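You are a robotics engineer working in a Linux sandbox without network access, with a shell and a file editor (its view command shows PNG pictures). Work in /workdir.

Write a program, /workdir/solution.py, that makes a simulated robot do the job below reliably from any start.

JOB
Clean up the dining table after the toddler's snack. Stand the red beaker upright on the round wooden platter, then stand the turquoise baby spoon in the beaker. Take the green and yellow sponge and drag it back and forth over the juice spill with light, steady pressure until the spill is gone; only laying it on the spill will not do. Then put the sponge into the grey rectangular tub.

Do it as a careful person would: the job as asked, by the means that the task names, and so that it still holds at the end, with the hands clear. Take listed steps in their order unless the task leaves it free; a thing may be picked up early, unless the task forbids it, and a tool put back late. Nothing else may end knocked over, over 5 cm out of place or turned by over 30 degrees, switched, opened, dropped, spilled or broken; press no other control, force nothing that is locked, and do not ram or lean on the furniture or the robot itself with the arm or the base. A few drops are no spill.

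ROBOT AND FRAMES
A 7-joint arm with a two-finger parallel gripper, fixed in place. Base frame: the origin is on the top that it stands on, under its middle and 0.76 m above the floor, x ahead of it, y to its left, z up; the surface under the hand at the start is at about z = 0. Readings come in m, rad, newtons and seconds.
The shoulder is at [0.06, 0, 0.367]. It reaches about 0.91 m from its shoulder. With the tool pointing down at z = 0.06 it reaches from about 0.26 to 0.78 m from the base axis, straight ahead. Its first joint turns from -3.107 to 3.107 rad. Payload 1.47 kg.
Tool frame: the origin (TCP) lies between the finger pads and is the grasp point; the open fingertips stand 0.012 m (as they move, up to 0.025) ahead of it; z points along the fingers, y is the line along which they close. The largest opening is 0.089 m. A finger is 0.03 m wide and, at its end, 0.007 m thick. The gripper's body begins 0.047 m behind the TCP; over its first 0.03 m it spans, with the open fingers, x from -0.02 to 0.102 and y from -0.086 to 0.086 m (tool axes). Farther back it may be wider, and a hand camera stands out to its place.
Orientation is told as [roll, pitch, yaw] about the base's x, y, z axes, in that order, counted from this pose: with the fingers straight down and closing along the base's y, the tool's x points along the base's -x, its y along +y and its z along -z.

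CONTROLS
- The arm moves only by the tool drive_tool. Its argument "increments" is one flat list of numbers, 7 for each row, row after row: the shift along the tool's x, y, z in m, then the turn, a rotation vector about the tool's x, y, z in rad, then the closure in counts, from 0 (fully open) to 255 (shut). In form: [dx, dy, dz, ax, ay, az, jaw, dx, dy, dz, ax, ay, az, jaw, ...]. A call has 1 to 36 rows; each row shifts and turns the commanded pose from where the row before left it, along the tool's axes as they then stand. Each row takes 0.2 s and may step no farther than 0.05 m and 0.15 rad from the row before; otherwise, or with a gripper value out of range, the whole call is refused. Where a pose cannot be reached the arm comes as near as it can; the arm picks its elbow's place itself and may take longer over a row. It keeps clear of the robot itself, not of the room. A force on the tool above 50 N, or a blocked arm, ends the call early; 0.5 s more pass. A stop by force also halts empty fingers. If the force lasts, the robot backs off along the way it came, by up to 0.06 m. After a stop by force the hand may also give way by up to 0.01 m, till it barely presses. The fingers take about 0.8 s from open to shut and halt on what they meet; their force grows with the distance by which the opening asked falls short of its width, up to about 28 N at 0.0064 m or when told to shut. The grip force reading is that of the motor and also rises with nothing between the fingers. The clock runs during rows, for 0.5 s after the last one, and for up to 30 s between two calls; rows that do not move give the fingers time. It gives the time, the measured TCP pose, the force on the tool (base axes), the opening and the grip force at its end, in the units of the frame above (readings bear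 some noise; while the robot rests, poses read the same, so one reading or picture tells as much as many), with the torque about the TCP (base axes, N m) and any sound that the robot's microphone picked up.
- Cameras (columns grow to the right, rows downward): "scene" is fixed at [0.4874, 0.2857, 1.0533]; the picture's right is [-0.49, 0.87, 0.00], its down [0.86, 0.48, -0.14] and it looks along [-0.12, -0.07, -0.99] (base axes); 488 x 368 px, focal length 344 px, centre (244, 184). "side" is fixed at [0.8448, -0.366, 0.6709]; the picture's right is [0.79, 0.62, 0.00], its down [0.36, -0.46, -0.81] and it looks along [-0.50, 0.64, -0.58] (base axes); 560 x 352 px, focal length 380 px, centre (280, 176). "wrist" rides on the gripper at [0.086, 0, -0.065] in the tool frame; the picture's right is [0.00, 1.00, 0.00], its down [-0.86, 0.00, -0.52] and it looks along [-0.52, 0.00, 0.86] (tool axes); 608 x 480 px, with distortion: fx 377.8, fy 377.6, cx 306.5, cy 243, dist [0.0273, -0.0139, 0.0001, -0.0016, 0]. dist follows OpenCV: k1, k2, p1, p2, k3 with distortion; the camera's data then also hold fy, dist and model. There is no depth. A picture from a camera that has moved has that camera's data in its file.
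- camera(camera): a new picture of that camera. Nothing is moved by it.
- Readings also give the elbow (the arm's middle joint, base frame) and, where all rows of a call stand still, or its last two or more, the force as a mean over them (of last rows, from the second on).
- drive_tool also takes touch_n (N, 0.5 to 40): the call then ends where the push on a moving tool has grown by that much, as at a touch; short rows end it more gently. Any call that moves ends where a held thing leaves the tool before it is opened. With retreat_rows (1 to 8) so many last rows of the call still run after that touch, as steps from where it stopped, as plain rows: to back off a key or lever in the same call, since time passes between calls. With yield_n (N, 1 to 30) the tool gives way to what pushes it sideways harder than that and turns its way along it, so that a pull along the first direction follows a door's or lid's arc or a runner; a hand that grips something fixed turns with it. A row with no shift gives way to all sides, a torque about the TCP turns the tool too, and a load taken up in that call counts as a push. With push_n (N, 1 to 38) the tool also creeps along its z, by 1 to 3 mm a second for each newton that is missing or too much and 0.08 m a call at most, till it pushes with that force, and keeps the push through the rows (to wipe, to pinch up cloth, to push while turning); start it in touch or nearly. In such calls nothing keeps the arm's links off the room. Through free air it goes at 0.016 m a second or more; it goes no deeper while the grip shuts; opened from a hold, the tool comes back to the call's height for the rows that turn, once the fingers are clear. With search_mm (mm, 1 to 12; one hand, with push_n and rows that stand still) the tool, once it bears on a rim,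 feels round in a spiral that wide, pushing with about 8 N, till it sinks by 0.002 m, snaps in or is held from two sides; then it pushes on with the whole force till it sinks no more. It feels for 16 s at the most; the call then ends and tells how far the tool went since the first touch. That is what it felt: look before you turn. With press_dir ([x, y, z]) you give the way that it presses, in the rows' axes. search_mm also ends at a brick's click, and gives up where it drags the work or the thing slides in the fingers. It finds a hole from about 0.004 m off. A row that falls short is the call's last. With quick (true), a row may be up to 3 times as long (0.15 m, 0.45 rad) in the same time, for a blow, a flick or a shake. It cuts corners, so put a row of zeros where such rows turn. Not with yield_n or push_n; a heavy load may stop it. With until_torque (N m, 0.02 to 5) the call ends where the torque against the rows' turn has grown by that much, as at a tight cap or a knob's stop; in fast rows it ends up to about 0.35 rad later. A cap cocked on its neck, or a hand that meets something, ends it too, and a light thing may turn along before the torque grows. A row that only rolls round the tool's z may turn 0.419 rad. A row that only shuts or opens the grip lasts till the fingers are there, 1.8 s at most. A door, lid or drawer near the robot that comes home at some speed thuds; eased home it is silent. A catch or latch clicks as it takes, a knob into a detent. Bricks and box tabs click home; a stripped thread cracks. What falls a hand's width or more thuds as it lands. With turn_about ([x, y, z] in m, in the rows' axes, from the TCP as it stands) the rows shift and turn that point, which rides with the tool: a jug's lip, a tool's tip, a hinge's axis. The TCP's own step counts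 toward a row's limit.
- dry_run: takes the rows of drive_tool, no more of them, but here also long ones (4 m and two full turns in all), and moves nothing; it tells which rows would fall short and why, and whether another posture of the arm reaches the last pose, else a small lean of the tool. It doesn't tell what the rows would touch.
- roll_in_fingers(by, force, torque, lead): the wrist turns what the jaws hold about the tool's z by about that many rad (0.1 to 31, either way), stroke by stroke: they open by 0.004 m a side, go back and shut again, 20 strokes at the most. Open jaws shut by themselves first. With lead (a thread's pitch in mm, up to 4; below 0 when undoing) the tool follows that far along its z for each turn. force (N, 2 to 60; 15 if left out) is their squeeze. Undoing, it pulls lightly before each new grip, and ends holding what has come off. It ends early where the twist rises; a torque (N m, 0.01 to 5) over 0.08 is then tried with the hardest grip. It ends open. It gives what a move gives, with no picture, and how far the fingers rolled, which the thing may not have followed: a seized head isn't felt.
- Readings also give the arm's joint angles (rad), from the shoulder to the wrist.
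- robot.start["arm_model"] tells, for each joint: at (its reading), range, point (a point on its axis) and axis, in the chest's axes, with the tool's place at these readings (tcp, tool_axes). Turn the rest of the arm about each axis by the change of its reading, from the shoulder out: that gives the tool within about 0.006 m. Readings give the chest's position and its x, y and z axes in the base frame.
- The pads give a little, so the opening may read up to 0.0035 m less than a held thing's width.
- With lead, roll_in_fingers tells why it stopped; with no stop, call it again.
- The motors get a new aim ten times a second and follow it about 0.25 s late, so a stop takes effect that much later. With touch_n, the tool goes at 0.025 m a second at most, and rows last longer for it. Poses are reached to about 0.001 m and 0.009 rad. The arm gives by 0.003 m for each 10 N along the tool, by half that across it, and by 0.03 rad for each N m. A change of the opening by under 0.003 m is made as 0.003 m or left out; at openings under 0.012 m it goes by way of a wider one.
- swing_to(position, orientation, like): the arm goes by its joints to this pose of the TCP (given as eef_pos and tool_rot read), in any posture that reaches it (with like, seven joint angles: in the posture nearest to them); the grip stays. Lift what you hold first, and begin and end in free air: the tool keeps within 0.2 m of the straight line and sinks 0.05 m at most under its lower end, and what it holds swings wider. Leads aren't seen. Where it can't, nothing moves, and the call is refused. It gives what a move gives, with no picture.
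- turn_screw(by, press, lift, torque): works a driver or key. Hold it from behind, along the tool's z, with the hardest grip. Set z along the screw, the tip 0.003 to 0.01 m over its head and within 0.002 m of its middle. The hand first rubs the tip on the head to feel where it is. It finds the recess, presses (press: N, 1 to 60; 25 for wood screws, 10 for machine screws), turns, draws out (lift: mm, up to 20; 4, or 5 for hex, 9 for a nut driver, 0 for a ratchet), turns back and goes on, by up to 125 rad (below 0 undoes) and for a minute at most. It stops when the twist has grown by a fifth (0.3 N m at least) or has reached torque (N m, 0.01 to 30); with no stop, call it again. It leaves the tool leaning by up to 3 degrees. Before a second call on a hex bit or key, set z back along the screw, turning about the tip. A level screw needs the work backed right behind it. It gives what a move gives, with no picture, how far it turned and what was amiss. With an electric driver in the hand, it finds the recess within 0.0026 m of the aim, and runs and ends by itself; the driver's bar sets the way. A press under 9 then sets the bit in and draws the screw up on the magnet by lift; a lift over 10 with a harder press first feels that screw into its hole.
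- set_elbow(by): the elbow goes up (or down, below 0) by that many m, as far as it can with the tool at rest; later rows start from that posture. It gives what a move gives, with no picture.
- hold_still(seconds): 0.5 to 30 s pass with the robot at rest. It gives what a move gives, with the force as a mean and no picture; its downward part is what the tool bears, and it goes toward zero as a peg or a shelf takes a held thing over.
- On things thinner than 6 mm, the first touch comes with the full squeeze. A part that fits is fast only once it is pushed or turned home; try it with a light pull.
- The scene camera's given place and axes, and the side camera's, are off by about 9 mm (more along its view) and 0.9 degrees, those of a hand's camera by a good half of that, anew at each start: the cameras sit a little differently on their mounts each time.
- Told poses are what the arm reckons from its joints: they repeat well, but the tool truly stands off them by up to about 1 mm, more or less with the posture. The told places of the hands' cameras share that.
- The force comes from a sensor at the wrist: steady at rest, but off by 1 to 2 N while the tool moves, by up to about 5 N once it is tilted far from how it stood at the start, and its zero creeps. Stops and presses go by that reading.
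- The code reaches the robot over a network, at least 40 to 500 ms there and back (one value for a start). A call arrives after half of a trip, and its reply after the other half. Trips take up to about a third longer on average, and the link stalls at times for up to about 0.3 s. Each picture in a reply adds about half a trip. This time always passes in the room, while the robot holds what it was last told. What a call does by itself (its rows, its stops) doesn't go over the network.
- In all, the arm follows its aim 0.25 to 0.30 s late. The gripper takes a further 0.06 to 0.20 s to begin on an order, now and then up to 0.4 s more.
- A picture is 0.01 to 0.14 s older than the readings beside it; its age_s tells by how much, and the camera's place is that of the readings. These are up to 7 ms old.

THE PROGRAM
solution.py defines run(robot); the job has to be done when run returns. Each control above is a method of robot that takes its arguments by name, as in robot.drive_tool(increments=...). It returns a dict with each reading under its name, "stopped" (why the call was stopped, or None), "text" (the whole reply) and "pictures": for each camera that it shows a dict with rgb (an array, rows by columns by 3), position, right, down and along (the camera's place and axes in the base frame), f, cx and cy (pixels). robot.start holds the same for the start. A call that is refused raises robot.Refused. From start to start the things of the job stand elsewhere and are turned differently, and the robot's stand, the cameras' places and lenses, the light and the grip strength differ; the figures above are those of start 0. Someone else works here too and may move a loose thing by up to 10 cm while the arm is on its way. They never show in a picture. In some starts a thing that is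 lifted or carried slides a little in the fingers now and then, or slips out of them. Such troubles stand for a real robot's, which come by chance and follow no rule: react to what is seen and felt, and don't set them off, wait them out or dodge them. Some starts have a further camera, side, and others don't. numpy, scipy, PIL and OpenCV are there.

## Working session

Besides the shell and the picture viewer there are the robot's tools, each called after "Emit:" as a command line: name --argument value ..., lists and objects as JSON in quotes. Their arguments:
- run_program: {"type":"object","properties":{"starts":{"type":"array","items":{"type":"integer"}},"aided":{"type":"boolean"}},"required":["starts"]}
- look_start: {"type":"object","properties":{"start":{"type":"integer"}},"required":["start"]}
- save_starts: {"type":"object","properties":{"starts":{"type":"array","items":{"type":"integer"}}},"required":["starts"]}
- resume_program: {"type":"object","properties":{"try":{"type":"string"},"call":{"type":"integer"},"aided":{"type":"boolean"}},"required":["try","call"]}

Start 0 reads:
t: 0.0
eef_pos: [0.3691, 0.116, 0.3743]
tool_rot: [0.0, 0.0, 0.0]
contact_force: [0.0, 0.0, 0.0]
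ft_torque: [0.0, 0.0, 0.0]
width: 0.0889
finger_force: 0.1
joint angles: [1.229, -0.682, -0.674, 2.358, -0.414, 1.368, -2.381]
elbow: [0.0389, -0.1548, 0.62]
chest position: [-0.0001, -0.0002, 0.3669]
chest axes: [[1.0, 0.0, 0.0], [0.0, 1.0, 0.0], [0.0, 0.0, 1.0]]
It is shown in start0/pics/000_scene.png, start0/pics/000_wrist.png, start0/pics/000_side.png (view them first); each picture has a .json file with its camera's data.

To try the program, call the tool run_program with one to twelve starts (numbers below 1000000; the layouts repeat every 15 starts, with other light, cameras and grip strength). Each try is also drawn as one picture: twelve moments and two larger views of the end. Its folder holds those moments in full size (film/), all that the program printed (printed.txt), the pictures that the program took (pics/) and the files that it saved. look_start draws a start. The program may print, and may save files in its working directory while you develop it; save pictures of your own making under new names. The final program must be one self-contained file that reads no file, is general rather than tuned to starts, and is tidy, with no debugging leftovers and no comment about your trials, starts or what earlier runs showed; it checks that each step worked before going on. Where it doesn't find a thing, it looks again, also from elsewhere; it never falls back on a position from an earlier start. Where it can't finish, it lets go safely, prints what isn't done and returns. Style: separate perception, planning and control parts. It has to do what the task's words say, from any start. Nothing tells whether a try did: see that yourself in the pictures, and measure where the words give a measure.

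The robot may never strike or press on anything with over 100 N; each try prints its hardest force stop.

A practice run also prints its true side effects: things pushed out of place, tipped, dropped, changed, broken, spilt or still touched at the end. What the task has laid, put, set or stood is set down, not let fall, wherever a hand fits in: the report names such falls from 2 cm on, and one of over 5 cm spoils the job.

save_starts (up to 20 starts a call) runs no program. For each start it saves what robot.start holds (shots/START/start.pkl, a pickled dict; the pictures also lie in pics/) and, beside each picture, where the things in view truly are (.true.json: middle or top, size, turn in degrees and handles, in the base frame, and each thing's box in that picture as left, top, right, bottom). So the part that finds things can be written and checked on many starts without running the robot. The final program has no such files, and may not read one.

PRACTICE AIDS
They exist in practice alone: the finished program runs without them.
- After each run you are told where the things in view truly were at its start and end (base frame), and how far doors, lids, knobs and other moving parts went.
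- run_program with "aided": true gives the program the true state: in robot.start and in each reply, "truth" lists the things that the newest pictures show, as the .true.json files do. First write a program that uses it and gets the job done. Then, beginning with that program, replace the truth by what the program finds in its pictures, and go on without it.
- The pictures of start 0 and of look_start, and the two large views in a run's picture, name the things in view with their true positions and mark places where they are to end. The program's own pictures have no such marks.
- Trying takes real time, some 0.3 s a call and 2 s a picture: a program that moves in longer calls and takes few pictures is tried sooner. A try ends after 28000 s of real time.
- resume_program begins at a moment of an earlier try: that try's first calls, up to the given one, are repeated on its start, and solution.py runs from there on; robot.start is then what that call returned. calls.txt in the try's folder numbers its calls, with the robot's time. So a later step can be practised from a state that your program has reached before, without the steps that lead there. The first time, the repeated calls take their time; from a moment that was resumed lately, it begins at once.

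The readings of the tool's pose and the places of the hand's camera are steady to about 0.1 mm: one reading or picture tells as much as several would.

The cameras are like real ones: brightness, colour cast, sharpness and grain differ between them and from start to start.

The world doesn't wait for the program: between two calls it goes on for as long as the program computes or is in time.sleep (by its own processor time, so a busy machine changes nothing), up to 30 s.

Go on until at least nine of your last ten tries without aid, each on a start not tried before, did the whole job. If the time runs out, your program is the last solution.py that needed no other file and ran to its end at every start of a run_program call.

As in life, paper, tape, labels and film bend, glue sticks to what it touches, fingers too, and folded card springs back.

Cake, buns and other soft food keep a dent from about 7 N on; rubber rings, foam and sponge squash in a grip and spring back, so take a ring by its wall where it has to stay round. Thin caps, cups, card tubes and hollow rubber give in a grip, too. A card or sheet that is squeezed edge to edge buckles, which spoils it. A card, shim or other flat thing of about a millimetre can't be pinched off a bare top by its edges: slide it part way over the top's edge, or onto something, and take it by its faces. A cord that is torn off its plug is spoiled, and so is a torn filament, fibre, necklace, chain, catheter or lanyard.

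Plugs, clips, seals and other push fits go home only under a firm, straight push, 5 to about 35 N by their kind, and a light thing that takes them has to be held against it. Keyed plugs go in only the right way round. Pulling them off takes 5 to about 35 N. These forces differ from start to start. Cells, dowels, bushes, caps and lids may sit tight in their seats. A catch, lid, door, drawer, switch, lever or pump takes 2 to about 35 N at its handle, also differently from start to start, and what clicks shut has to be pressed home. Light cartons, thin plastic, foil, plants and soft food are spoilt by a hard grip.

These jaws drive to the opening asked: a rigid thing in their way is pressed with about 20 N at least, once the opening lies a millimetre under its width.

```bash
cd /workdir; ls -laR . | head -50; cat start0/pics/*.json; nproc; python3 -V; pip list 2>/dev/null
```

```text
.:
total 16
drwxr-xr-x  4 agent agent 4096 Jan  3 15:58 .
drwxr-xr-x 22 root  root  4096 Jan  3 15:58 ..
drwxr-xr-x  2 agent agent 4096 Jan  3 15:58 pics
drwxr-xr-x  3 agent agent 4096 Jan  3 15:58 start0

./pics:
total 8
drwxr-xr-x 2 agent agent 4096 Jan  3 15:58 .
drwxr-xr-x 4 agent agent 4096 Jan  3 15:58 ..

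./start0:
total 12
drwxr-xr-x 3 agent agent 4096 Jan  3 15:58 .
drwxr-xr-x 4 agent agent 4096 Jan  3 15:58 ..
drwxr-xr-x 2 agent agent 4096 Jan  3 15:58 pics

./start0/pics:
total 1304
drwxr-xr-x 2 agent agent   4096 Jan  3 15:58 .
drwxr-xr-x 3 agent agent   4096 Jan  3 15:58 ..
-rw-r--r-- 1 agent agent    198 Jan  1  1970 000_scene.json
-rw-r--r-- 1 agent agent 355861 Jan  1  1970 000_scene.png
-rw-r--r-- 1 agent agent    194 Jan  1  1970 000_side.json
-rw-r--r-- 1 agent agent 435398 Jan  1  1970 000_side.png
-rw-r--r-- 1 agent agent    274 Jan  1  1970 000_wrist.json
-rw-r--r-- 1 agent agent 517477 Jan  1  1970 000_wrist.png
{"position": [0.4874, 0.2857, 1.0533], "right": [-0.4891, 0.8722, 0.0], "down": [0.8633, 0.4841, -0.1429], "along": [-0.1247, -0.0699, -0.9897], "f": 343.7, "cx": 244.0, "cy": 184.0, "age_s": 0.086}{"position": [0.8448, -0.366, 0.6709], "right": [0.786, 0.6183, 0.0], "down": [0.3595, -0.457, -0.8136], "along": [-0.503, 0.6395, -0.5814], "f": 380.3, "cx": 280.0, "cy": 176.0, "age_s": 0.098}{"position": [0.283, 0.1168, 0.4391], "right": [-0.001, 1.0, -0.0015], "down": [0.8553, 0.0017, 0.5182], "along": [0.5182, -0.0009, -0.8553], "f": 377.8, "cx": 306.5, "cy": 243.0, "fy": 377.6, "dist": [0.0273, -0.0139, 0.0001, -0.0016, 0], "model": "radial", "age_s": 0.111}2
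Python 3.13.15
```

View /workdir/start0/pics/000_scene.png

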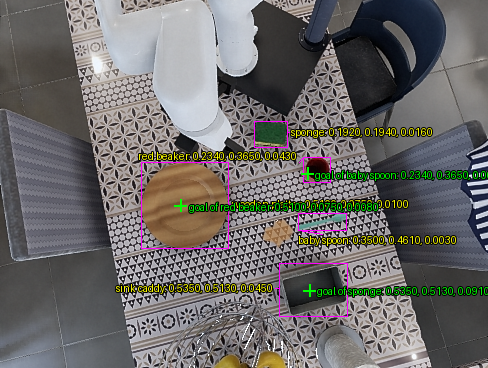

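View /workdir/start0/pics/000_wrist.png

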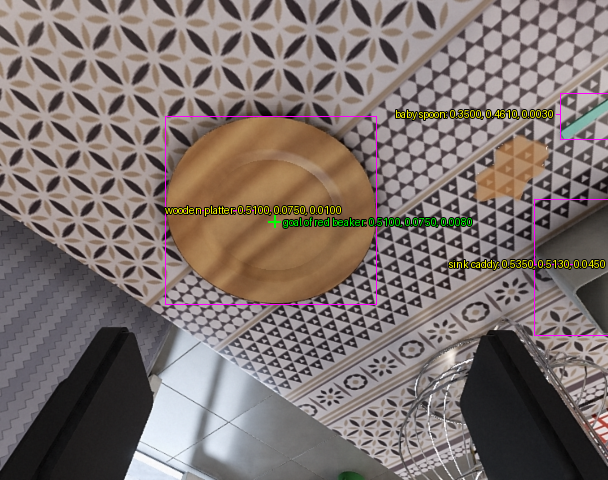

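View /workdir/start0/pics/000_side.png

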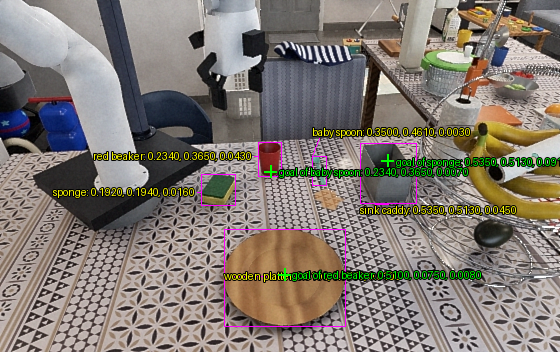

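Emit:
save_starts --starts '[0,1,2,3,4,5,6,7,8,9,10,11,12,13,14,15,16,17,18,19]'

```text
shots/0: start.pkl, pics/000_scene.true.json, pics/000_wrist.true.json, pics/000_side.true.json
shots/1: start.pkl, pics/000_scene.true.json, pics/000_wrist.true.json, pics/000_side.true.json
shots/2: start.pkl, pics/000_scene.true.json, pics/000_wrist.true.json, pics/000_side.true.json
shots/3: start.pkl, pics/000_scene.true.json, pics/000_wrist.true.json, pics/000_side.true.json
shots/4: start.pkl, pics/000_scene.true.json, pics/000_wrist.true.json, pics/000_side.true.json
shots/5: start.pkl, pics/000_scene.true.json, pics/000_wrist.true.json, pics/000_side.true.json
shots/6: start.pkl, pics/000_scene.true.json, pics/000_wrist.true.json, pics/000_side.true.json
shots/7: start.pkl, pics/000_scene.true.json, pics/000_wrist.true.json, pics/000_side.true.json
shots/8: start.pkl, pics/000_scene.true.json, pics/000_wrist.true.json, pics/000_side.true.json
shots/9: start.pkl, pics/000_scene.true.json, pics/000_wrist.true.json, pics/000_side.true.json
shots/10: start.pkl, pics/000_scene.true.json, pics/000_wrist.true.json, pics/000_side.true.json
shots/11: start.pkl, pics/000_scene.true.json, pics/000_wrist.true.json, pics/000_side.true.json
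shots/12: start.pkl, pics/000_scene.true.json, pics/000_wrist.true.json, pics/000_side.true.json
shots/13: start.pkl, pics/000_scene.true.json, pics/000_wrist.true.json, pics/000_side.true.json
shots/14: start.pkl, pics/000_scene.true.json, pics/000_wrist.true.json, pics/000_side.true.json
shots/15: start.pkl, pics/000_scene.true.json, pics/000_wrist.true.json, pics/000_side.true.json
shots/16: start.pkl, pics/000_scene.true.json, pics/000_wrist.true.json, pics/000_side.true.json
shots/17: start.pkl, pics/000_scene.true.json, pics/000_wrist.true.json, pics/000_side.true.json
shots/18: start.pkl, pics/000_scene.true.json, pics/000_wrist.true.json, pics/000_side.true.json
shots/19: start.pkl, pics/000_scene.true.json, pics/000_wrist.true.json, pics/000_side.true.json
```

```bash
cd /workdir; ls shots shots/0 shots/0/pics; cat shots/0/pics/000_scene.true.json; echo; python3 -c "
import pickle
s=pickle.load(open('shots/0/start.pkl','rb'))
for k,v in s.items():
    if k=='pictures':
        for c,p in v.items(): print(c,{a:(b if a!='rgb' else b.shape) for a,b in p.items()})
    else: print(k,repr(v))
"; python3 -c "import cv2,scipy,numpy,PIL;print(cv2.__version__,scipy.__version__,numpy.__version__,PIL.__version__)"; python3 -c "import matplotlib"; python3 -c "import sklearn"; free -g
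```

```text
shots:
0
1
10
11
12
13
14
15
16
17
18
19
2
3
4
5
6
7
8
9

shots/0:
pics
start.pkl

shots/0/pics:
000_scene.json
000_scene.png
000_scene.true.json
000_side.json
000_side.png
000_side.true.json
000_wrist.json
000_wrist.png
000_wrist.true.json
{"time_s": 0.0, "things": [{"name": "red beaker", "centre": [0.234, 0.365, 0.043], "size": [0.068, 0.065, 0.085], "yaw": 134.0, "tilt": 0, "foot_top_z": [0.0, 0.085], "box": [303, 157, 330, 182]}, {"name": "wooden platter", "centre": [0.51, 0.075, 0.01], "size": [0.26, 0.26, 0.02], "yaw": 134.0, "tilt": 0, "foot_top_z": [0.0, 0.02], "box": [141, 162, 228, 248]}, {"name": "baby spoon", "centre": [0.35, 0.461, 0.003], "size": [0.15, 0.024, 0.006], "yaw": 134.0, "tilt": 0, "foot_top_z": [0.0, 0.007], "box": [298, 213, 346, 230]}, {"name": "sponge", "centre": [0.192, 0.194, 0.016], "corners": [[0.182, 0.141, 0.003], [0.237, 0.164, 0.003], [0.202, 0.246, 0.017], [0.147, 0.223, 0.003]], "top_z": 0.032, "box": [254, 121, 287, 147]}, {"name": "sink caddy", "centre": [0.535, 0.513, 0.045], "size": [0.16, 0.1, 0.09], "yaw": 134.0, "tilt": 0, "foot_top_z": [0.0, 0.09], "box": [279, 263, 347, 316]}]}
stopped None
text 't: 0.0\neef_pos: [0.3691, 0.116, 0.3743]\ntool_rot: [0.0, 0.0, 0.0]\ncontact_force: [0.0, 0.0, 0.0]\nft_torque: [0.0, 0.0, 0.0]\nwidth: 0.0889\nfinger_force: 0.1\njoint angles: [1.229, -0.682, -0.674, 2.358, -0.414, 1.368, -2.381]\nelbow: [0.0389, -0.1548, 0.62]\nchest position: [-0.0001, -0.0002, 0.3669]\nchest axes: [[1.0, 0.0, 0.0], [0.0, 1.0, 0.0], [0.0, 0.0, 1.0]]'
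t 0.0
eef_pos [0.3691, 0.116, 0.3743]
tool_rot [0.0, 0.0, 0.0]
contact_force [0.0, 0.0, 0.0]
ft_torque [0.0, 0.0, 0.0]
width 0.0889
finger_force 0.1
joint angles [1.229, -0.682, -0.674, 2.358, -0.414, 1.368, -2.381]
elbow [0.0389, -0.1548, 0.62]
chest position [-0.0001, -0.0002, 0.3669]
chest axes [[1.0, 0.0, 0.0], [0.0, 1.0, 0.0], [0.0, 0.0, 1.0]]
scene {'position': array([0.4874, 0.2857, 1.0533]), 'right': array([-0.4891,  0.8722,  0.    ]), 'down': array([ 0.8633,  0.4841, -0.1429]), 'along': array([-0.1247, -0.0699, -0.9897]), 'f': 343.7, 'cx': 244.0, 'cy': 184.0, 'age_s': 0.086, 'rgb': (368, 488, 3)}
wrist {'position': array([0.283 , 0.1168, 0.4391]), 'right': array([-0.001 ,  1.    , -0.0015]), 'down': array([0.8553, 0.0017, 0.5182]), 'along': array([ 0.5182, -0.0009, -0.8553]), 'f': 377.8, 'cx': 306.5, 'cy': 243.0, 'fy': 377.6, 'dist': array([ 0.0273, -0.0139,  0.0001, -0.0016,  0.    ]), 'model': 'radial', 'age_s': 0.111, 'rgb': (480, 608, 3)}
side {'position': array([ 0.8448, -0.366 ,  0.6709]), 'right': array([0.786 , 0.6183, 0.    ]), 'down': array([ 0.3595, -0.457 , -0.8136]), 'along': array([-0.503 ,  0.6395, -0.5814]), 'f': 380.3, 'cx': 280.0, 'cy': 176.0, 'age_s': 0.098, 'rgb': (352, 560, 3)}
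arm_model {'at': [1.22819, -0.6833, -0.67387, 2.35742, -0.41382, 1.36904, -2.37993], 'range': [[-3.05433, 3.05433], [-2.02458, 2.05949], [-3.05433, 3.05433], [-0.05236, 3.15905], [-3.05433, 3.05433], [-1.65806, 3.10669], [-3.05433, 3.05433]], 'point': [[0.06, 0.0, 0.0], [0.06, 0.0, 0.0], [-0.0022, -0.1742, 0.2273], [0.0394, -0.1553, 0.2532], [0.314, 0.0636, 0.2539], [0.314, 0.0636, 0.2539], [0.369, 0.116, 0.1569]], 'axis': [[0.0, 0.0, 1.0], [-0.9419, 0.336, 0.0], [-0.2121, -0.5946, 0.7755], [-0.5734, 0.7183, 0.3939], [0.709, 0.6761, -0.2007], [-0.6901, 0.7237, 0.0], [-0.0002, -0.0001, -1.0]], 'slides': [False, False, False, False, False, False, False], 'tcp': [0.369, 0.116, 0.0071], 'tool_axes': [[-1.0, 0.0001, 0.0002], [0.0001, 1.0, -0.0001], [-0.0002, -0.0001, -1.0]]}
4.12.0 1.16.1 2.3.5 12.3.0
               total        used        free      shared  buff/cache   available
Mem:               3           0           3           0           0           3
Swap:              0           0           0Traceback (most recent call last):
  File "<string>", line 1, in <module>
    import matplotlib
ModuleNotFoundError: No module named 'matplotlib'
Traceback (most recent call last):
  File "<string>", line 1, in <module>
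    import sklearn
ModuleNotFoundError: No module named 'sklearn'
```

```bash
cd /workdir; mkdir -p dev view; cat > dev/mont.py <<'E'
import pickle,cv2,numpy as np,sys,json
def load(i): return pickle.load(open(f'/workdir/shots/{i}/start.pkl','rb'))
def mont(ims,cols,name,scale=1):
    h=max(i.shape[0] for i in ims);w=max(i.shape[1] for i in ims)
    rows=(len(ims)+cols-1)//cols
    M=np.zeros((rows*h,cols*w,3),np.uint8)
    for k,i in enumerate(ims):
        M[k//cols*h:k//cols*h+i.shape[0],k%cols*w:k%cols*w+i.shape[1]]=i
    if scale!=1: M=cv2.resize(M,None,fx=scale,fy=scale,interpolation=cv2.INTER_CUBIC if scale>1 else cv2.INTER_AREA)
    cv2.imwrite(f'/workdir/view/{name}.png',M[:,:,::-1])
def lab(im,t):
    im=np.ascontiguousarray(im).copy();cv2.putText(im,str(t),(4,18),0,0.6,(0,0,0),3);cv2.putText(im,str(t),(4,18),0,0.6,(255,255,0),1);return im
E
python3 -c "
import sys;sys.path.insert(0,'dev')
from mont import *
S=[load(i) for i in range(20)]
mont([lab(S[i]['scene']['rgb'] if 'scene' in S[i] else S[i]['pictures']['scene']['rgb'],i) for i in range(0,9)],3,'a')
mont([lab(S[i]['pictures']['scene']['rgb'],i) for i in range(9,18)],3,'b')
for i,s in enumerate(S):
    print(i,s['eef_pos'],s['tool_rot'],list(s['pictures']),s['pictures']['scene']['position'],s['pictures']['scene']['f'],s['pictures']['scene']['rgb'].shape, s['joint angles'])
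    T={}
    for c in s['pictures']:
        for t in json.load(open(f'shots/{i}/pics/000_{c}.true.json'))['things']: T[t['name']]=t
    for n,t in T.items(): print('    ',n,t['centre'],t.get('size'),t.get('yaw'),t.get('top_z'), round(float(np.hypot(*t['centre'][:2])),3))
"
```

```text
0 [0.3691, 0.116, 0.3743] [0.0, 0.0, 0.0] ['scene', 'wrist', 'side'] [0.4874 0.2857 1.0533] 343.7 (368, 488, 3) [1.229, -0.682, -0.674, 2.358, -0.414, 1.368, -2.381]
     red beaker [0.234, 0.365, 0.043] [0.068, 0.065, 0.085] 134.0 None 0.434
     wooden platter [0.51, 0.075, 0.01] [0.26, 0.26, 0.02] 134.0 None 0.515
     baby spoon [0.35, 0.461, 0.003] [0.15, 0.024, 0.006] 134.0 None 0.579
     sponge [0.192, 0.194, 0.016] None None 0.032 0.273
     sink caddy [0.535, 0.513, 0.045] [0.16, 0.1, 0.09] 134.0 None 0.741
1 [0.3699, 0.2774, 0.3732] [-0.002, 0.002, 0.0] ['scene', 'wrist', 'side'] [0.0399 0.3807 1.3453] 505.5 (368, 488, 3) [0.668, -0.204, 0.058, 2.124, 0.012, 1.223, -2.423]
     red beaker [0.133, 0.361, 0.043] [0.068, 0.065, 0.085] 137.0 None 0.385
     wooden platter [0.427, 0.09, 0.01] [0.26, 0.26, 0.02] 137.0 None 0.436
     baby spoon [0.242, 0.465, 0.003] [0.15, 0.024, 0.006] 137.0 None 0.524
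     sponge [0.233, 0.198, 0.016] None None 0.032 0.306
     sink caddy [0.424, 0.529, 0.045] [0.16, 0.1, 0.09] 137.0 None 0.678
     bunch of bananas [0.735, 0.492, 0.24] [0.252, 0.245, 0.137] 134.0 None 0.884
     wire fruit stand [0.717, 0.455, 0.216] [0.378, 0.34, 0.433] -171.0 None 0.849
2 [0.4617, 0.0263, 0.3129] [0.0, 0.004, -0.003] ['scene', 'wrist', 'side'] [0.3495 0.366  1.0406] 404.4 (368, 488, 3) [1.124, -0.379, -0.97, 2.288, -0.349, 1.103, -2.787]
     red beaker [0.467, 0.394, 0.043] [0.068, 0.065, 0.085] 86.0 None 0.611
     wooden platter [0.439, -0.005, 0.01] [0.26, 0.26, 0.02] 86.0 None 0.439
     baby spoon [0.616, 0.374, 0.003] [0.15, 0.024, 0.006] 86.0 None 0.721
     sponge [0.263, 0.278, 0.016] None None 0.032 0.383
     sink caddy [0.779, 0.273, 0.045] [0.16, 0.1, 0.09] 86.0 None 0.825
3 [0.3491, -0.342, 0.3253] [0.0, 0.0, -0.001] ['scene', 'wrist', 'side'] [ 0.4927 -0.4763  1.3966] 501.2 (368, 488, 3) [-0.902, -0.068, 0.033, 2.122, 0.002, 1.086, 2.274]
     red beaker [0.473, -0.316, 0.043] [0.068, 0.065, 0.085] 7.0 None 0.569
     wooden platter [0.076, -0.365, 0.01] [0.26, 0.26, 0.02] 7.0 None 0.373
     baby spoon [0.481, -0.467, 0.003] [0.15, 0.024, 0.006] 7.0 None 0.67
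     sponge [0.344, -0.084, 0.016] None None 0.032 0.354
     sink caddy [0.412, -0.646, 0.045] [0.16, 0.1, 0.09] 7.0 None 0.766
4 [0.2567, -0.4484, 0.3381] [0.0, 0.0, 0.002] ['scene', 'wrist', 'side'] [ 0.5808 -0.0316  1.0575] 371.8 (368, 488, 3) [-1.159, 0.059, 0.002, 1.939, 0.0, 1.143, 1.983]
     red beaker [0.589, -0.042, 0.043] [0.068, 0.065, 0.085] 49.0 None 0.59
     wooden platter [0.327, -0.344, 0.01] [0.26, 0.26, 0.02] 49.0 None 0.475
     baby spoon [0.696, -0.148, 0.003] [0.15, 0.024, 0.006] 49.0 None 0.712
     sponge [0.357, 0.047, 0.016] None None 0.032 0.36
     sink caddy [0.765, -0.327, 0.045] [0.16, 0.1, 0.09] 49.0 None 0.832
5 [0.3696, 0.1394, 0.326] [0.0, 0.0, 0.0] ['scene', 'wrist', 'side'] [0.238  0.3626 1.0517] 320.1 (368, 488, 3) [0.984, -0.508, -0.496, 2.463, -0.257, 1.147, -2.491]
     red beaker [0.165, 0.402, 0.043] [0.068, 0.065, 0.085] 138.0 None 0.435
     wooden platter [0.464, 0.137, 0.01] [0.26, 0.26, 0.02] 138.0 None 0.484
     baby spoon [0.272, 0.508, 0.003] [0.15, 0.024, 0.006] 138.0 None 0.576
     sponge [0.201, 0.169, 0.016] None None 0.032 0.263
     sink caddy [0.452, 0.575, 0.045] [0.16, 0.1, 0.09] 138.0 None 0.731
6 [0.4275, 0.0528, 0.3358] [0.002, 0.0, -0.002] ['scene', 'wrist', 'side'] [ 0.3782 -0.2868  1.0798] 350.0 (368, 488, 3) [1.477, -0.838, -1.047, 2.3, -0.71, 1.4, -2.377]
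     red beaker [0.354, 0.011, 0.043] [0.068, 0.065, 0.085] 90.0 None 0.354
     wooden platter [0.353, -0.389, 0.01] [0.26, 0.26, 0.02] 90.0 None 0.525
     baby spoon [0.504, 0.001, 0.003] [0.15, 0.024, 0.006] 90.0 None 0.504
     sponge [0.158, -0.136, 0.016] None None 0.032 0.208
     sink caddy [0.673, -0.09, 0.045] [0.16, 0.1, 0.09] 90.0 None 0.679
     striped baby top [0.536, 0.41, 0.191] None None 0.284 0.675
7 [0.4454, -0.127, 0.3129] [0.0, 0.0, 0.002] ['scene', 'wrist', 'side'] [ 0.0883 -0.3841  1.0833] 300.5 (368, 488, 3) [-1.852, -0.906, 1.213, 2.224, 0.843, 1.414, 2.142]
     red beaker [0.468, -0.386, 0.043] [0.068, 0.065, 0.085] 6.0 None 0.607
     wooden platter [0.07, -0.426, 0.01] [0.26, 0.26, 0.02] 6.0 None 0.432
     baby spoon [0.474, -0.536, 0.003] [0.15, 0.024, 0.006] 6.0 None 0.716
     sponge [0.3, -0.143, 0.016] None None 0.032 0.332
     sink caddy [0.401, -0.715, 0.045] [0.16, 0.1, 0.09] 6.0 None 0.82
8 [0.4574, 0.0721, 0.3954] [0.0, -0.002, 0.0] ['scene', 'wrist', 'side'] [0.0618 0.1091 1.012 ] 308.6 (368, 488, 3) [1.613, -0.74, -1.063, 2.065, -0.632, 1.508, -2.409]
     red beaker [0.342, 0.464, 0.043] [0.068, 0.065, 0.085] 92.0 None 0.576
     wooden platter [0.354, 0.064, 0.01] [0.26, 0.26, 0.02] 92.0 None 0.36
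     baby spoon [0.492, 0.459, 0.003] [0.15, 0.024, 0.006] 92.0 None 0.673
     sponge [0.147, 0.403, 0.016] None None 0.032 0.429
     sink caddy [0.665, 0.374, 0.045] [0.16, 0.1, 0.09] 92.0 None 0.763
     bunch of bananas [0.856, 0.127, 0.24] [0.252, 0.245, 0.137] 88.0 None 0.865
     wire fruit stand [0.818, 0.114, 0.216] [0.378, 0.34, 0.433] 144.0 None 0.826
9 [0.3655, -0.2833, 0.379] [0.002, 0.0, -0.004] ['scene', 'wrist', 'side'] [ 0.4173 -0.0298  1.0761] 292.7 (368, 488, 3) [-0.627, -0.206, -0.112, 2.108, -0.023, 1.239, 2.416]
     red beaker [0.402, 0.115, 0.043] [0.068, 0.065, 0.085] 92.0 None 0.418
     wooden platter [0.418, -0.285, 0.01] [0.26, 0.26, 0.02] 92.0 None 0.506
     baby spoon [0.552, 0.111, 0.003] [0.15, 0.024, 0.006] 92.0 None 0.563
     sponge [0.22, -0.059, 0.016] None None 0.032 0.228
     sink caddy [0.726, 0.028, 0.045] [0.16, 0.1, 0.09] 92.0 None 0.727
10 [0.3829, 0.1617, 0.3411] [0.0, 0.0, 0.0] ['scene', 'wrist', 'side'] [0.3675 0.4121 1.0516] 456.8 (368, 488, 3) [1.267, -0.504, -0.695, 2.36, -0.337, 1.203, -2.379]
     red beaker [0.196, 0.405, 0.043] [0.068, 0.065, 0.085] 135.0 None 0.45
     wooden platter [0.481, 0.124, 0.01] [0.26, 0.26, 0.02] 135.0 None 0.497
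     baby spoon [0.309, 0.505, 0.003] [0.15, 0.024, 0.006] 135.0 None 0.592
     sponge [0.206, 0.163, 0.016] None None 0.032 0.263
     sink caddy [0.492, 0.563, 0.045] [0.16, 0.1, 0.09] 135.0 None 0.748
11 [0.0444, -0.5051, 0.326] [0.0, -0.003, 0.0] ['scene', 'wrist', 'side'] [ 0.3561 -0.2054  1.0326] 462.0 (368, 488, 3) [-1.553, 0.12, -0.052, 1.901, 0.01, 1.122, 1.532]
     red beaker [0.339, -0.201, 0.043] [0.068, 0.065, 0.085] 45.0 None 0.394
     wooden platter [0.054, -0.482, 0.01] [0.26, 0.26, 0.02] 45.0 None 0.485
     baby spoon [0.437, -0.315, 0.003] [0.15, 0.024, 0.006] 45.0 None 0.539
     sponge [0.142, -0.176, 0.016] None None 0.032 0.226
     sink caddy [0.492, -0.499, 0.045] [0.16, 0.1, 0.09] 45.0 None 0.701
12 [0.2119, 0.3317, 0.3098] [0.004, 0.002, -0.002] ['scene', 'wrist', 'side'] [0.391  0.0615 1.0681] 337.9 (368, 488, 3) [1.011, -0.337, 0.12, 2.431, 0.049, 1.045, -2.042]
     red beaker [0.256, 0.351, 0.043] [0.068, 0.065, 0.085] 128.0 None 0.434
     wooden platter [0.503, 0.037, 0.01] [0.26, 0.26, 0.02] 128.0 None 0.504
     baby spoon [0.38, 0.436, 0.003] [0.15, 0.024, 0.006] 128.0 None 0.578
     sponge [0.238, 0.102, 0.016] None None 0.032 0.259
     sink caddy [0.569, 0.47, 0.045] [0.16, 0.1, 0.09] 128.0 None 0.738
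13 [-0.0188, 0.5178, 0.3638] [-0.002, 0.0, 0.001] ['scene', 'wrist', 'side'] [0.4926 0.0559 1.0313] 355.2 (368, 488, 3) [1.628, 0.162, 0.101, 1.738, -0.017, 1.243, -1.408]
     red beaker [0.193, 0.421, 0.043] [0.068, 0.065, 0.085] 137.0 None 0.463
     wooden platter [0.484, 0.147, 0.01] [0.26, 0.26, 0.02] 137.0 None 0.506
     baby spoon [0.303, 0.523, 0.003] [0.15, 0.024, 0.006] 137.0 None 0.604
     sponge [0.212, 0.231, 0.016] None None 0.032 0.314
     sink caddy [0.485, 0.585, 0.045] [0.16, 0.1, 0.09] 137.0 None 0.76
     striped baby top [0.027, 0.827, 0.191] None None 0.284 0.827
14 [0.2986, -0.3806, 0.3696] [0.002, 0.0, 0.0] ['scene', 'wrist', 'side'] [ 0.4108 -0.549   1.3955] 462.2 (368, 488, 3) [-1.049, -0.091, 0.037, 2.018, 0.003, 1.216, 2.128]
     red beaker [0.495, -0.283, 0.043] [0.068, 0.065, 0.085] 6.0 None 0.57
     wooden platter [0.097, -0.324, 0.01] [0.26, 0.26, 0.02] 6.0 None 0.338
     baby spoon [0.501, -0.433, 0.003] [0.15, 0.024, 0.006] 6.0 None 0.662
     sponge [0.345, -0.04, 0.016] None None 0.032 0.347
     sink caddy [0.428, -0.612, 0.045] [0.16, 0.1, 0.09] 6.0 None 0.747
     bunch of bananas [0.195, -0.82, 0.24] [0.252, 0.245, 0.137] 2.0 None 0.843
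15 [0.446, 0.0167, 0.3146] [0.0, 0.0, 0.0] ['scene', 'wrist', 'side'] [0.309  0.1851 1.0621] 340.3 (368, 488, 3) [1.424, -0.794, -1.136, 2.299, -0.73, 1.326, -2.491]
     red beaker [0.235, 0.365, 0.043] [0.068, 0.065, 0.085] 134.0 None 0.434
     wooden platter [0.51, 0.075, 0.01] [0.26, 0.26, 0.02] 134.0 None 0.515
     baby spoon [0.35, 0.461, 0.003] [0.15, 0.024, 0.006] 134.0 None 0.579
     sponge [0.192, 0.194, 0.016] None None 0.032 0.273
     sink caddy [0.535, 0.513, 0.045] [0.16, 0.1, 0.09] 134.0 None 0.741
16 [0.1408, 0.329, 0.3232] [-0.004, 0.0, 0.002] ['scene', 'wrist', 'side'] [0.444  0.0536 1.0136] 370.5 (368, 488, 3) [1.131, -0.449, 0.18, 2.475, 0.086, 1.114, -1.888]
     red beaker [0.133, 0.361, 0.043] [0.068, 0.065, 0.085] 137.0 None 0.385
     wooden platter [0.427, 0.09, 0.01] [0.26, 0.26, 0.02] 137.0 None 0.436
     baby spoon [0.242, 0.465, 0.003] [0.15, 0.024, 0.006] 137.0 None 0.524
     sponge [0.233, 0.198, 0.016] None None 0.032 0.306
     sink caddy [0.424, 0.529, 0.045] [0.16, 0.1, 0.09] 137.0 None 0.678
17 [0.3704, 0.1265, 0.3294] [-0.002, 0.002, -0.002] ['scene', 'wrist', 'side'] [0.6886 0.3304 1.0124] 359.0 (368, 488, 3) [1.176, -0.604, -0.675, 2.456, -0.389, 1.21, -2.402]
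     red beaker [0.467, 0.394, 0.043] [0.068, 0.065, 0.085] 86.0 None 0.611
     wooden platter [0.439, -0.005, 0.01] [0.26, 0.26, 0.02] 86.0 None 0.439
     baby spoon [0.616, 0.374, 0.003] [0.15, 0.024, 0.006] 86.0 None 0.721
     sponge [0.263, 0.278, 0.016] None None 0.032 0.383
     sink caddy [0.779, 0.273, 0.045] [0.16, 0.1, 0.09] 86.0 None 0.825
18 [0.4386, -0.1478, 0.3946] [0.002, 0.002, 0.0] ['scene', 'wrist', 'side'] [ 0.3367 -0.3199  1.0806] 339.3 (368, 488, 3) [-1.84, -0.759, 1.079, 2.054, 0.653, 1.524, 2.199]
     red beaker [0.473, -0.316, 0.043] [0.068, 0.065, 0.085] 7.0 None 0.569
     wooden platter [0.076, -0.365, 0.01] [0.26, 0.26, 0.02] 7.0 None 0.373
     baby spoon [0.481, -0.467, 0.003] [0.15, 0.024, 0.006] 7.0 None 0.67
     sponge [0.344, -0.084, 0.016] None None 0.032 0.354
     sink caddy [0.412, -0.646, 0.045] [0.16, 0.1, 0.09] 7.0 None 0.766
19 [0.3641, 0.1367, 0.4104] [0.0, 0.0, 0.0] ['scene', 'wrist', 'side'] [ 0.6869 -0.3262  1.0317] 321.4 (368, 488, 3) [1.161, -0.609, -0.553, 2.255, -0.309, 1.429, -2.407]
     red beaker [0.589, -0.042, 0.043] [0.068, 0.065, 0.085] 49.0 None 0.59
     wooden platter [0.327, -0.344, 0.01] [0.26, 0.26, 0.02] 49.0 None 0.475
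     baby spoon [0.696, -0.148, 0.003] [0.15, 0.024, 0.006] 49.0 None 0.712
     sponge [0.357, 0.047, 0.016] None None 0.032 0.36
     sink caddy [0.765, -0.327, 0.045] [0.16, 0.1, 0.09] 49.0 None 0.832
```

View /workdir/view/a.png

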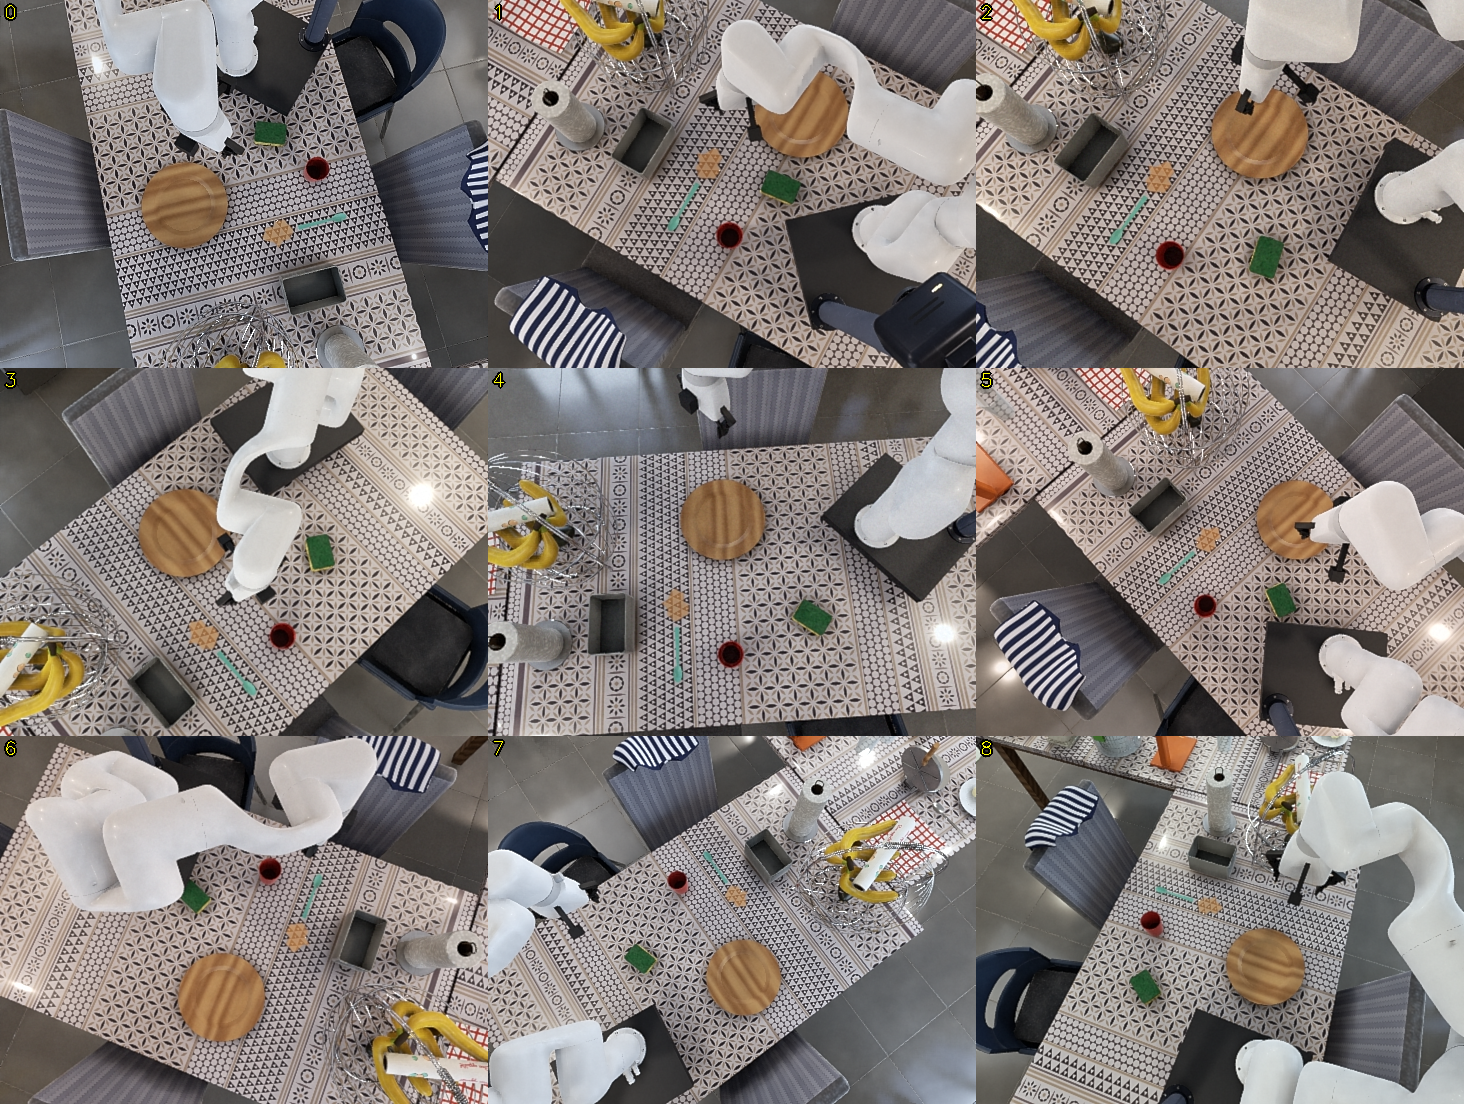

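View /workdir/view/b.png

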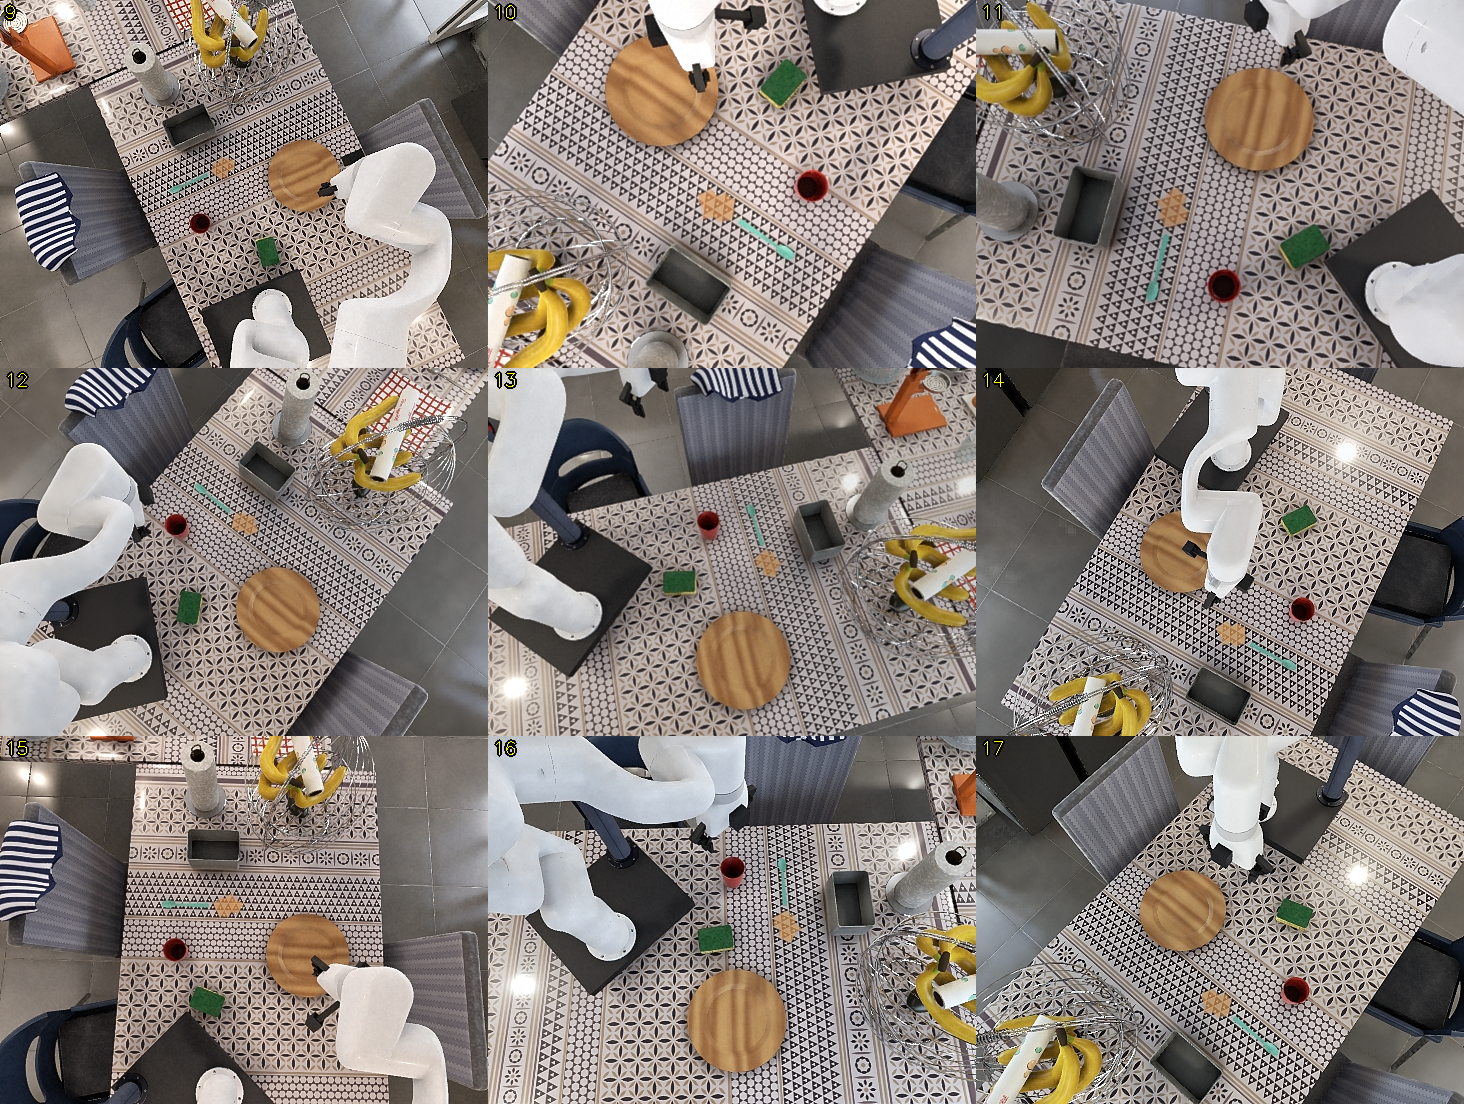

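```bash
cd /workdir; python3 -c "
import sys;sys.path.insert(0,'dev')
from mont import *
S=[load(i) for i in range(20)]
mont([lab(S[i]['pictures']['side']['rgb'],i) for i in range(0,9)],3,'a')
mont([lab(S[i]['pictures']['wrist']['rgb'],i) for i in range(0,9)],3,'b')
for i,s in enumerate(S):
    print(i,{c:(p['rgb'].shape[:2],p['f']) for c,p in s['pictures'].items()}, s['pictures']['side']['position'],s['pictures']['wrist']['position']-s['eef_pos'], s['pictures']['wrist']['along'],s['pictures']['wrist']['dist'])
"
```

```text
0 {'scene': ((368, 488), 343.7), 'wrist': ((480, 608), 377.8), 'side': ((352, 560), 380.3)} [ 0.8448 -0.366   0.6709] [-0.0861  0.0008  0.0648] [ 0.5182 -0.0009 -0.8553] [ 0.0273 -0.0139  0.0001 -0.0016  0.    ]
1 {'scene': ((368, 488), 505.5), 'wrist': ((480, 608), 377.8), 'side': ((352, 560), 363.0)} [ 0.8694 -0.2509  0.6153] [-0.0859  0.0007  0.0648] [ 0.5167  0.001  -0.8562] [ 0.0273 -0.0139  0.0001 -0.0016  0.    ]
2 {'scene': ((368, 488), 404.4), 'wrist': ((480, 608), 377.8), 'side': ((352, 560), 346.5)} [1.0395 0.1231 0.8151] [-0.0859  0.0009  0.0651] [ 0.515  -0.0019 -0.8572] [ 0.0273 -0.0139  0.0001 -0.0016  0.    ]
3 {'scene': ((368, 488), 501.2), 'wrist': ((480, 608), 377.8), 'side': ((352, 560), 387.8)} [-0.1286 -0.9311  0.714 ] [-0.086   0.0011  0.0649] [ 0.5175 -0.0017 -0.8557] [ 0.0273 -0.0139  0.0001 -0.0016  0.    ]
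4 {'scene': ((368, 488), 371.8), 'wrist': ((480, 608), 377.8), 'side': ((352, 560), 483.6)} [0.6834 0.6879 1.0267] [-0.0861  0.0007  0.0652] [ 5.187e-01  8.000e-04 -8.550e-01] [ 0.0273 -0.0139  0.0001 -0.0016  0.    ]
5 {'scene': ((368, 488), 320.1), 'wrist': ((480, 608), 377.8), 'side': ((352, 560), 483.6)} [1.0522 0.6039 1.1011] [-0.0863  0.0012  0.0647] [ 5.182e-01  7.000e-04 -8.552e-01] [ 0.0273 -0.0139  0.0001 -0.0016  0.    ]
6 {'scene': ((368, 488), 350.0), 'wrist': ((480, 608), 377.8), 'side': ((352, 560), 375.3)} [ 1.0617 -0.1636  0.6669] [-0.0858  0.001   0.0651] [ 0.516   0.001  -0.8567] [ 0.0273 -0.0139  0.0001 -0.0016  0.    ]
7 {'scene': ((368, 488), 300.5), 'wrist': ((480, 608), 377.8), 'side': ((352, 560), 361.4)} [ 0.394  -1.0056  0.7919] [-0.0859  0.0009  0.065 ] [ 5.177e-01 -2.000e-04 -8.556e-01] [ 0.0273 -0.0139  0.0001 -0.0016  0.    ]
8 {'scene': ((368, 488), 308.6), 'wrist': ((480, 608), 377.8), 'side': ((352, 560), 374.6)} [0.0727 0.8076 0.7669] [-0.0846  0.0006  0.0627] [ 0.5175  0.0012 -0.8557] [ 0.0273 -0.0139  0.0001 -0.0016  0.    ]
9 {'scene': ((368, 488), 292.7), 'wrist': ((480, 608), 377.8), 'side': ((352, 560), 340.9)} [ 0.8014 -0.5775  0.8164] [-0.0862  0.001   0.0651] [ 0.5189  0.001  -0.8549] [ 0.0273 -0.0139  0.0001 -0.0016  0.    ]
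10 {'scene': ((368, 488), 456.8), 'wrist': ((480, 608), 377.8), 'side': ((352, 560), 397.4)} [0.8624 0.6054 0.7851] [-0.0861  0.0009  0.0647] [ 0.5169  0.0009 -0.8561] [ 0.0273 -0.0139  0.0001 -0.0016  0.    ]
11 {'scene': ((368, 488), 462.0), 'wrist': ((480, 608), 377.8), 'side': ((352, 560), 365.1)} [ 0.7151 -0.7458  0.7319] [-0.086   0.0009  0.0649] [ 5.199e-01 -7.000e-04 -8.543e-01] [ 0.0273 -0.0139  0.0001 -0.0016  0.    ]
12 {'scene': ((368, 488), 337.9), 'wrist': ((480, 608), 377.8), 'side': ((352, 560), 483.6)} [ 0.9821 -0.274   1.1726] [-0.0858  0.0007  0.065 ] [ 0.5152  0.0009 -0.8571] [ 0.0273 -0.0139  0.0001 -0.0016  0.    ]
13 {'scene': ((368, 488), 355.2), 'wrist': ((480, 608), 377.8), 'side': ((352, 560), 404.5)} [0.4546 0.9163 0.8338] [-0.086   0.0008  0.0646] [ 0.5167 -0.001  -0.8562] [ 0.0273 -0.0139  0.0001 -0.0016  0.    ]
14 {'scene': ((368, 488), 462.2), 'wrist': ((480, 608), 377.8), 'side': ((352, 560), 375.9)} [ 0.4886 -0.9255  0.7432] [-0.0858  0.0006  0.065 ] [ 0.5166  0.0025 -0.8563] [ 0.0273 -0.0139  0.0001 -0.0016  0.    ]
15 {'scene': ((368, 488), 340.3), 'wrist': ((480, 608), 377.8), 'side': ((352, 560), 483.6)} [-0.052   0.94    1.0428] [-0.0859  0.0008  0.0652] [ 0.5171  0.0012 -0.8559] [ 0.0273 -0.0139  0.0001 -0.0016  0.    ]
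16 {'scene': ((368, 488), 370.5), 'wrist': ((480, 608), 377.8), 'side': ((352, 560), 483.6)} [0.0717 1.0833 0.9828] [-0.0861  0.0009  0.0651] [ 0.5164 -0.0018 -0.8563] [ 0.0273 -0.0139  0.0001 -0.0016  0.    ]
17 {'scene': ((368, 488), 359.0), 'wrist': ((480, 608), 377.8), 'side': ((352, 560), 483.6)} [1.0074 0.9391 0.9355] [-0.0841  0.0009  0.062 ] [ 0.5168 -0.0027 -0.8562] [ 0.0273 -0.0139  0.0001 -0.0016  0.    ]
18 {'scene': ((368, 488), 339.3), 'wrist': ((480, 608), 377.8), 'side': ((352, 560), 364.7)} [-0.3125 -0.2942  0.9013] [-0.0858  0.0007  0.065 ] [ 0.5162  0.0012 -0.8565] [ 0.0273 -0.0139  0.0001 -0.0016  0.    ]
19 {'scene': ((368, 488), 321.4), 'wrist': ((480, 608), 377.8), 'side': ((352, 560), 467.5)} [0.6861 0.2584 0.9138] [-0.0858  0.0011  0.0655] [ 5.158e-01 -1.000e-04 -8.567e-01] [ 0.0273 -0.0139  0.0001 -0.0016  0.    ]
```

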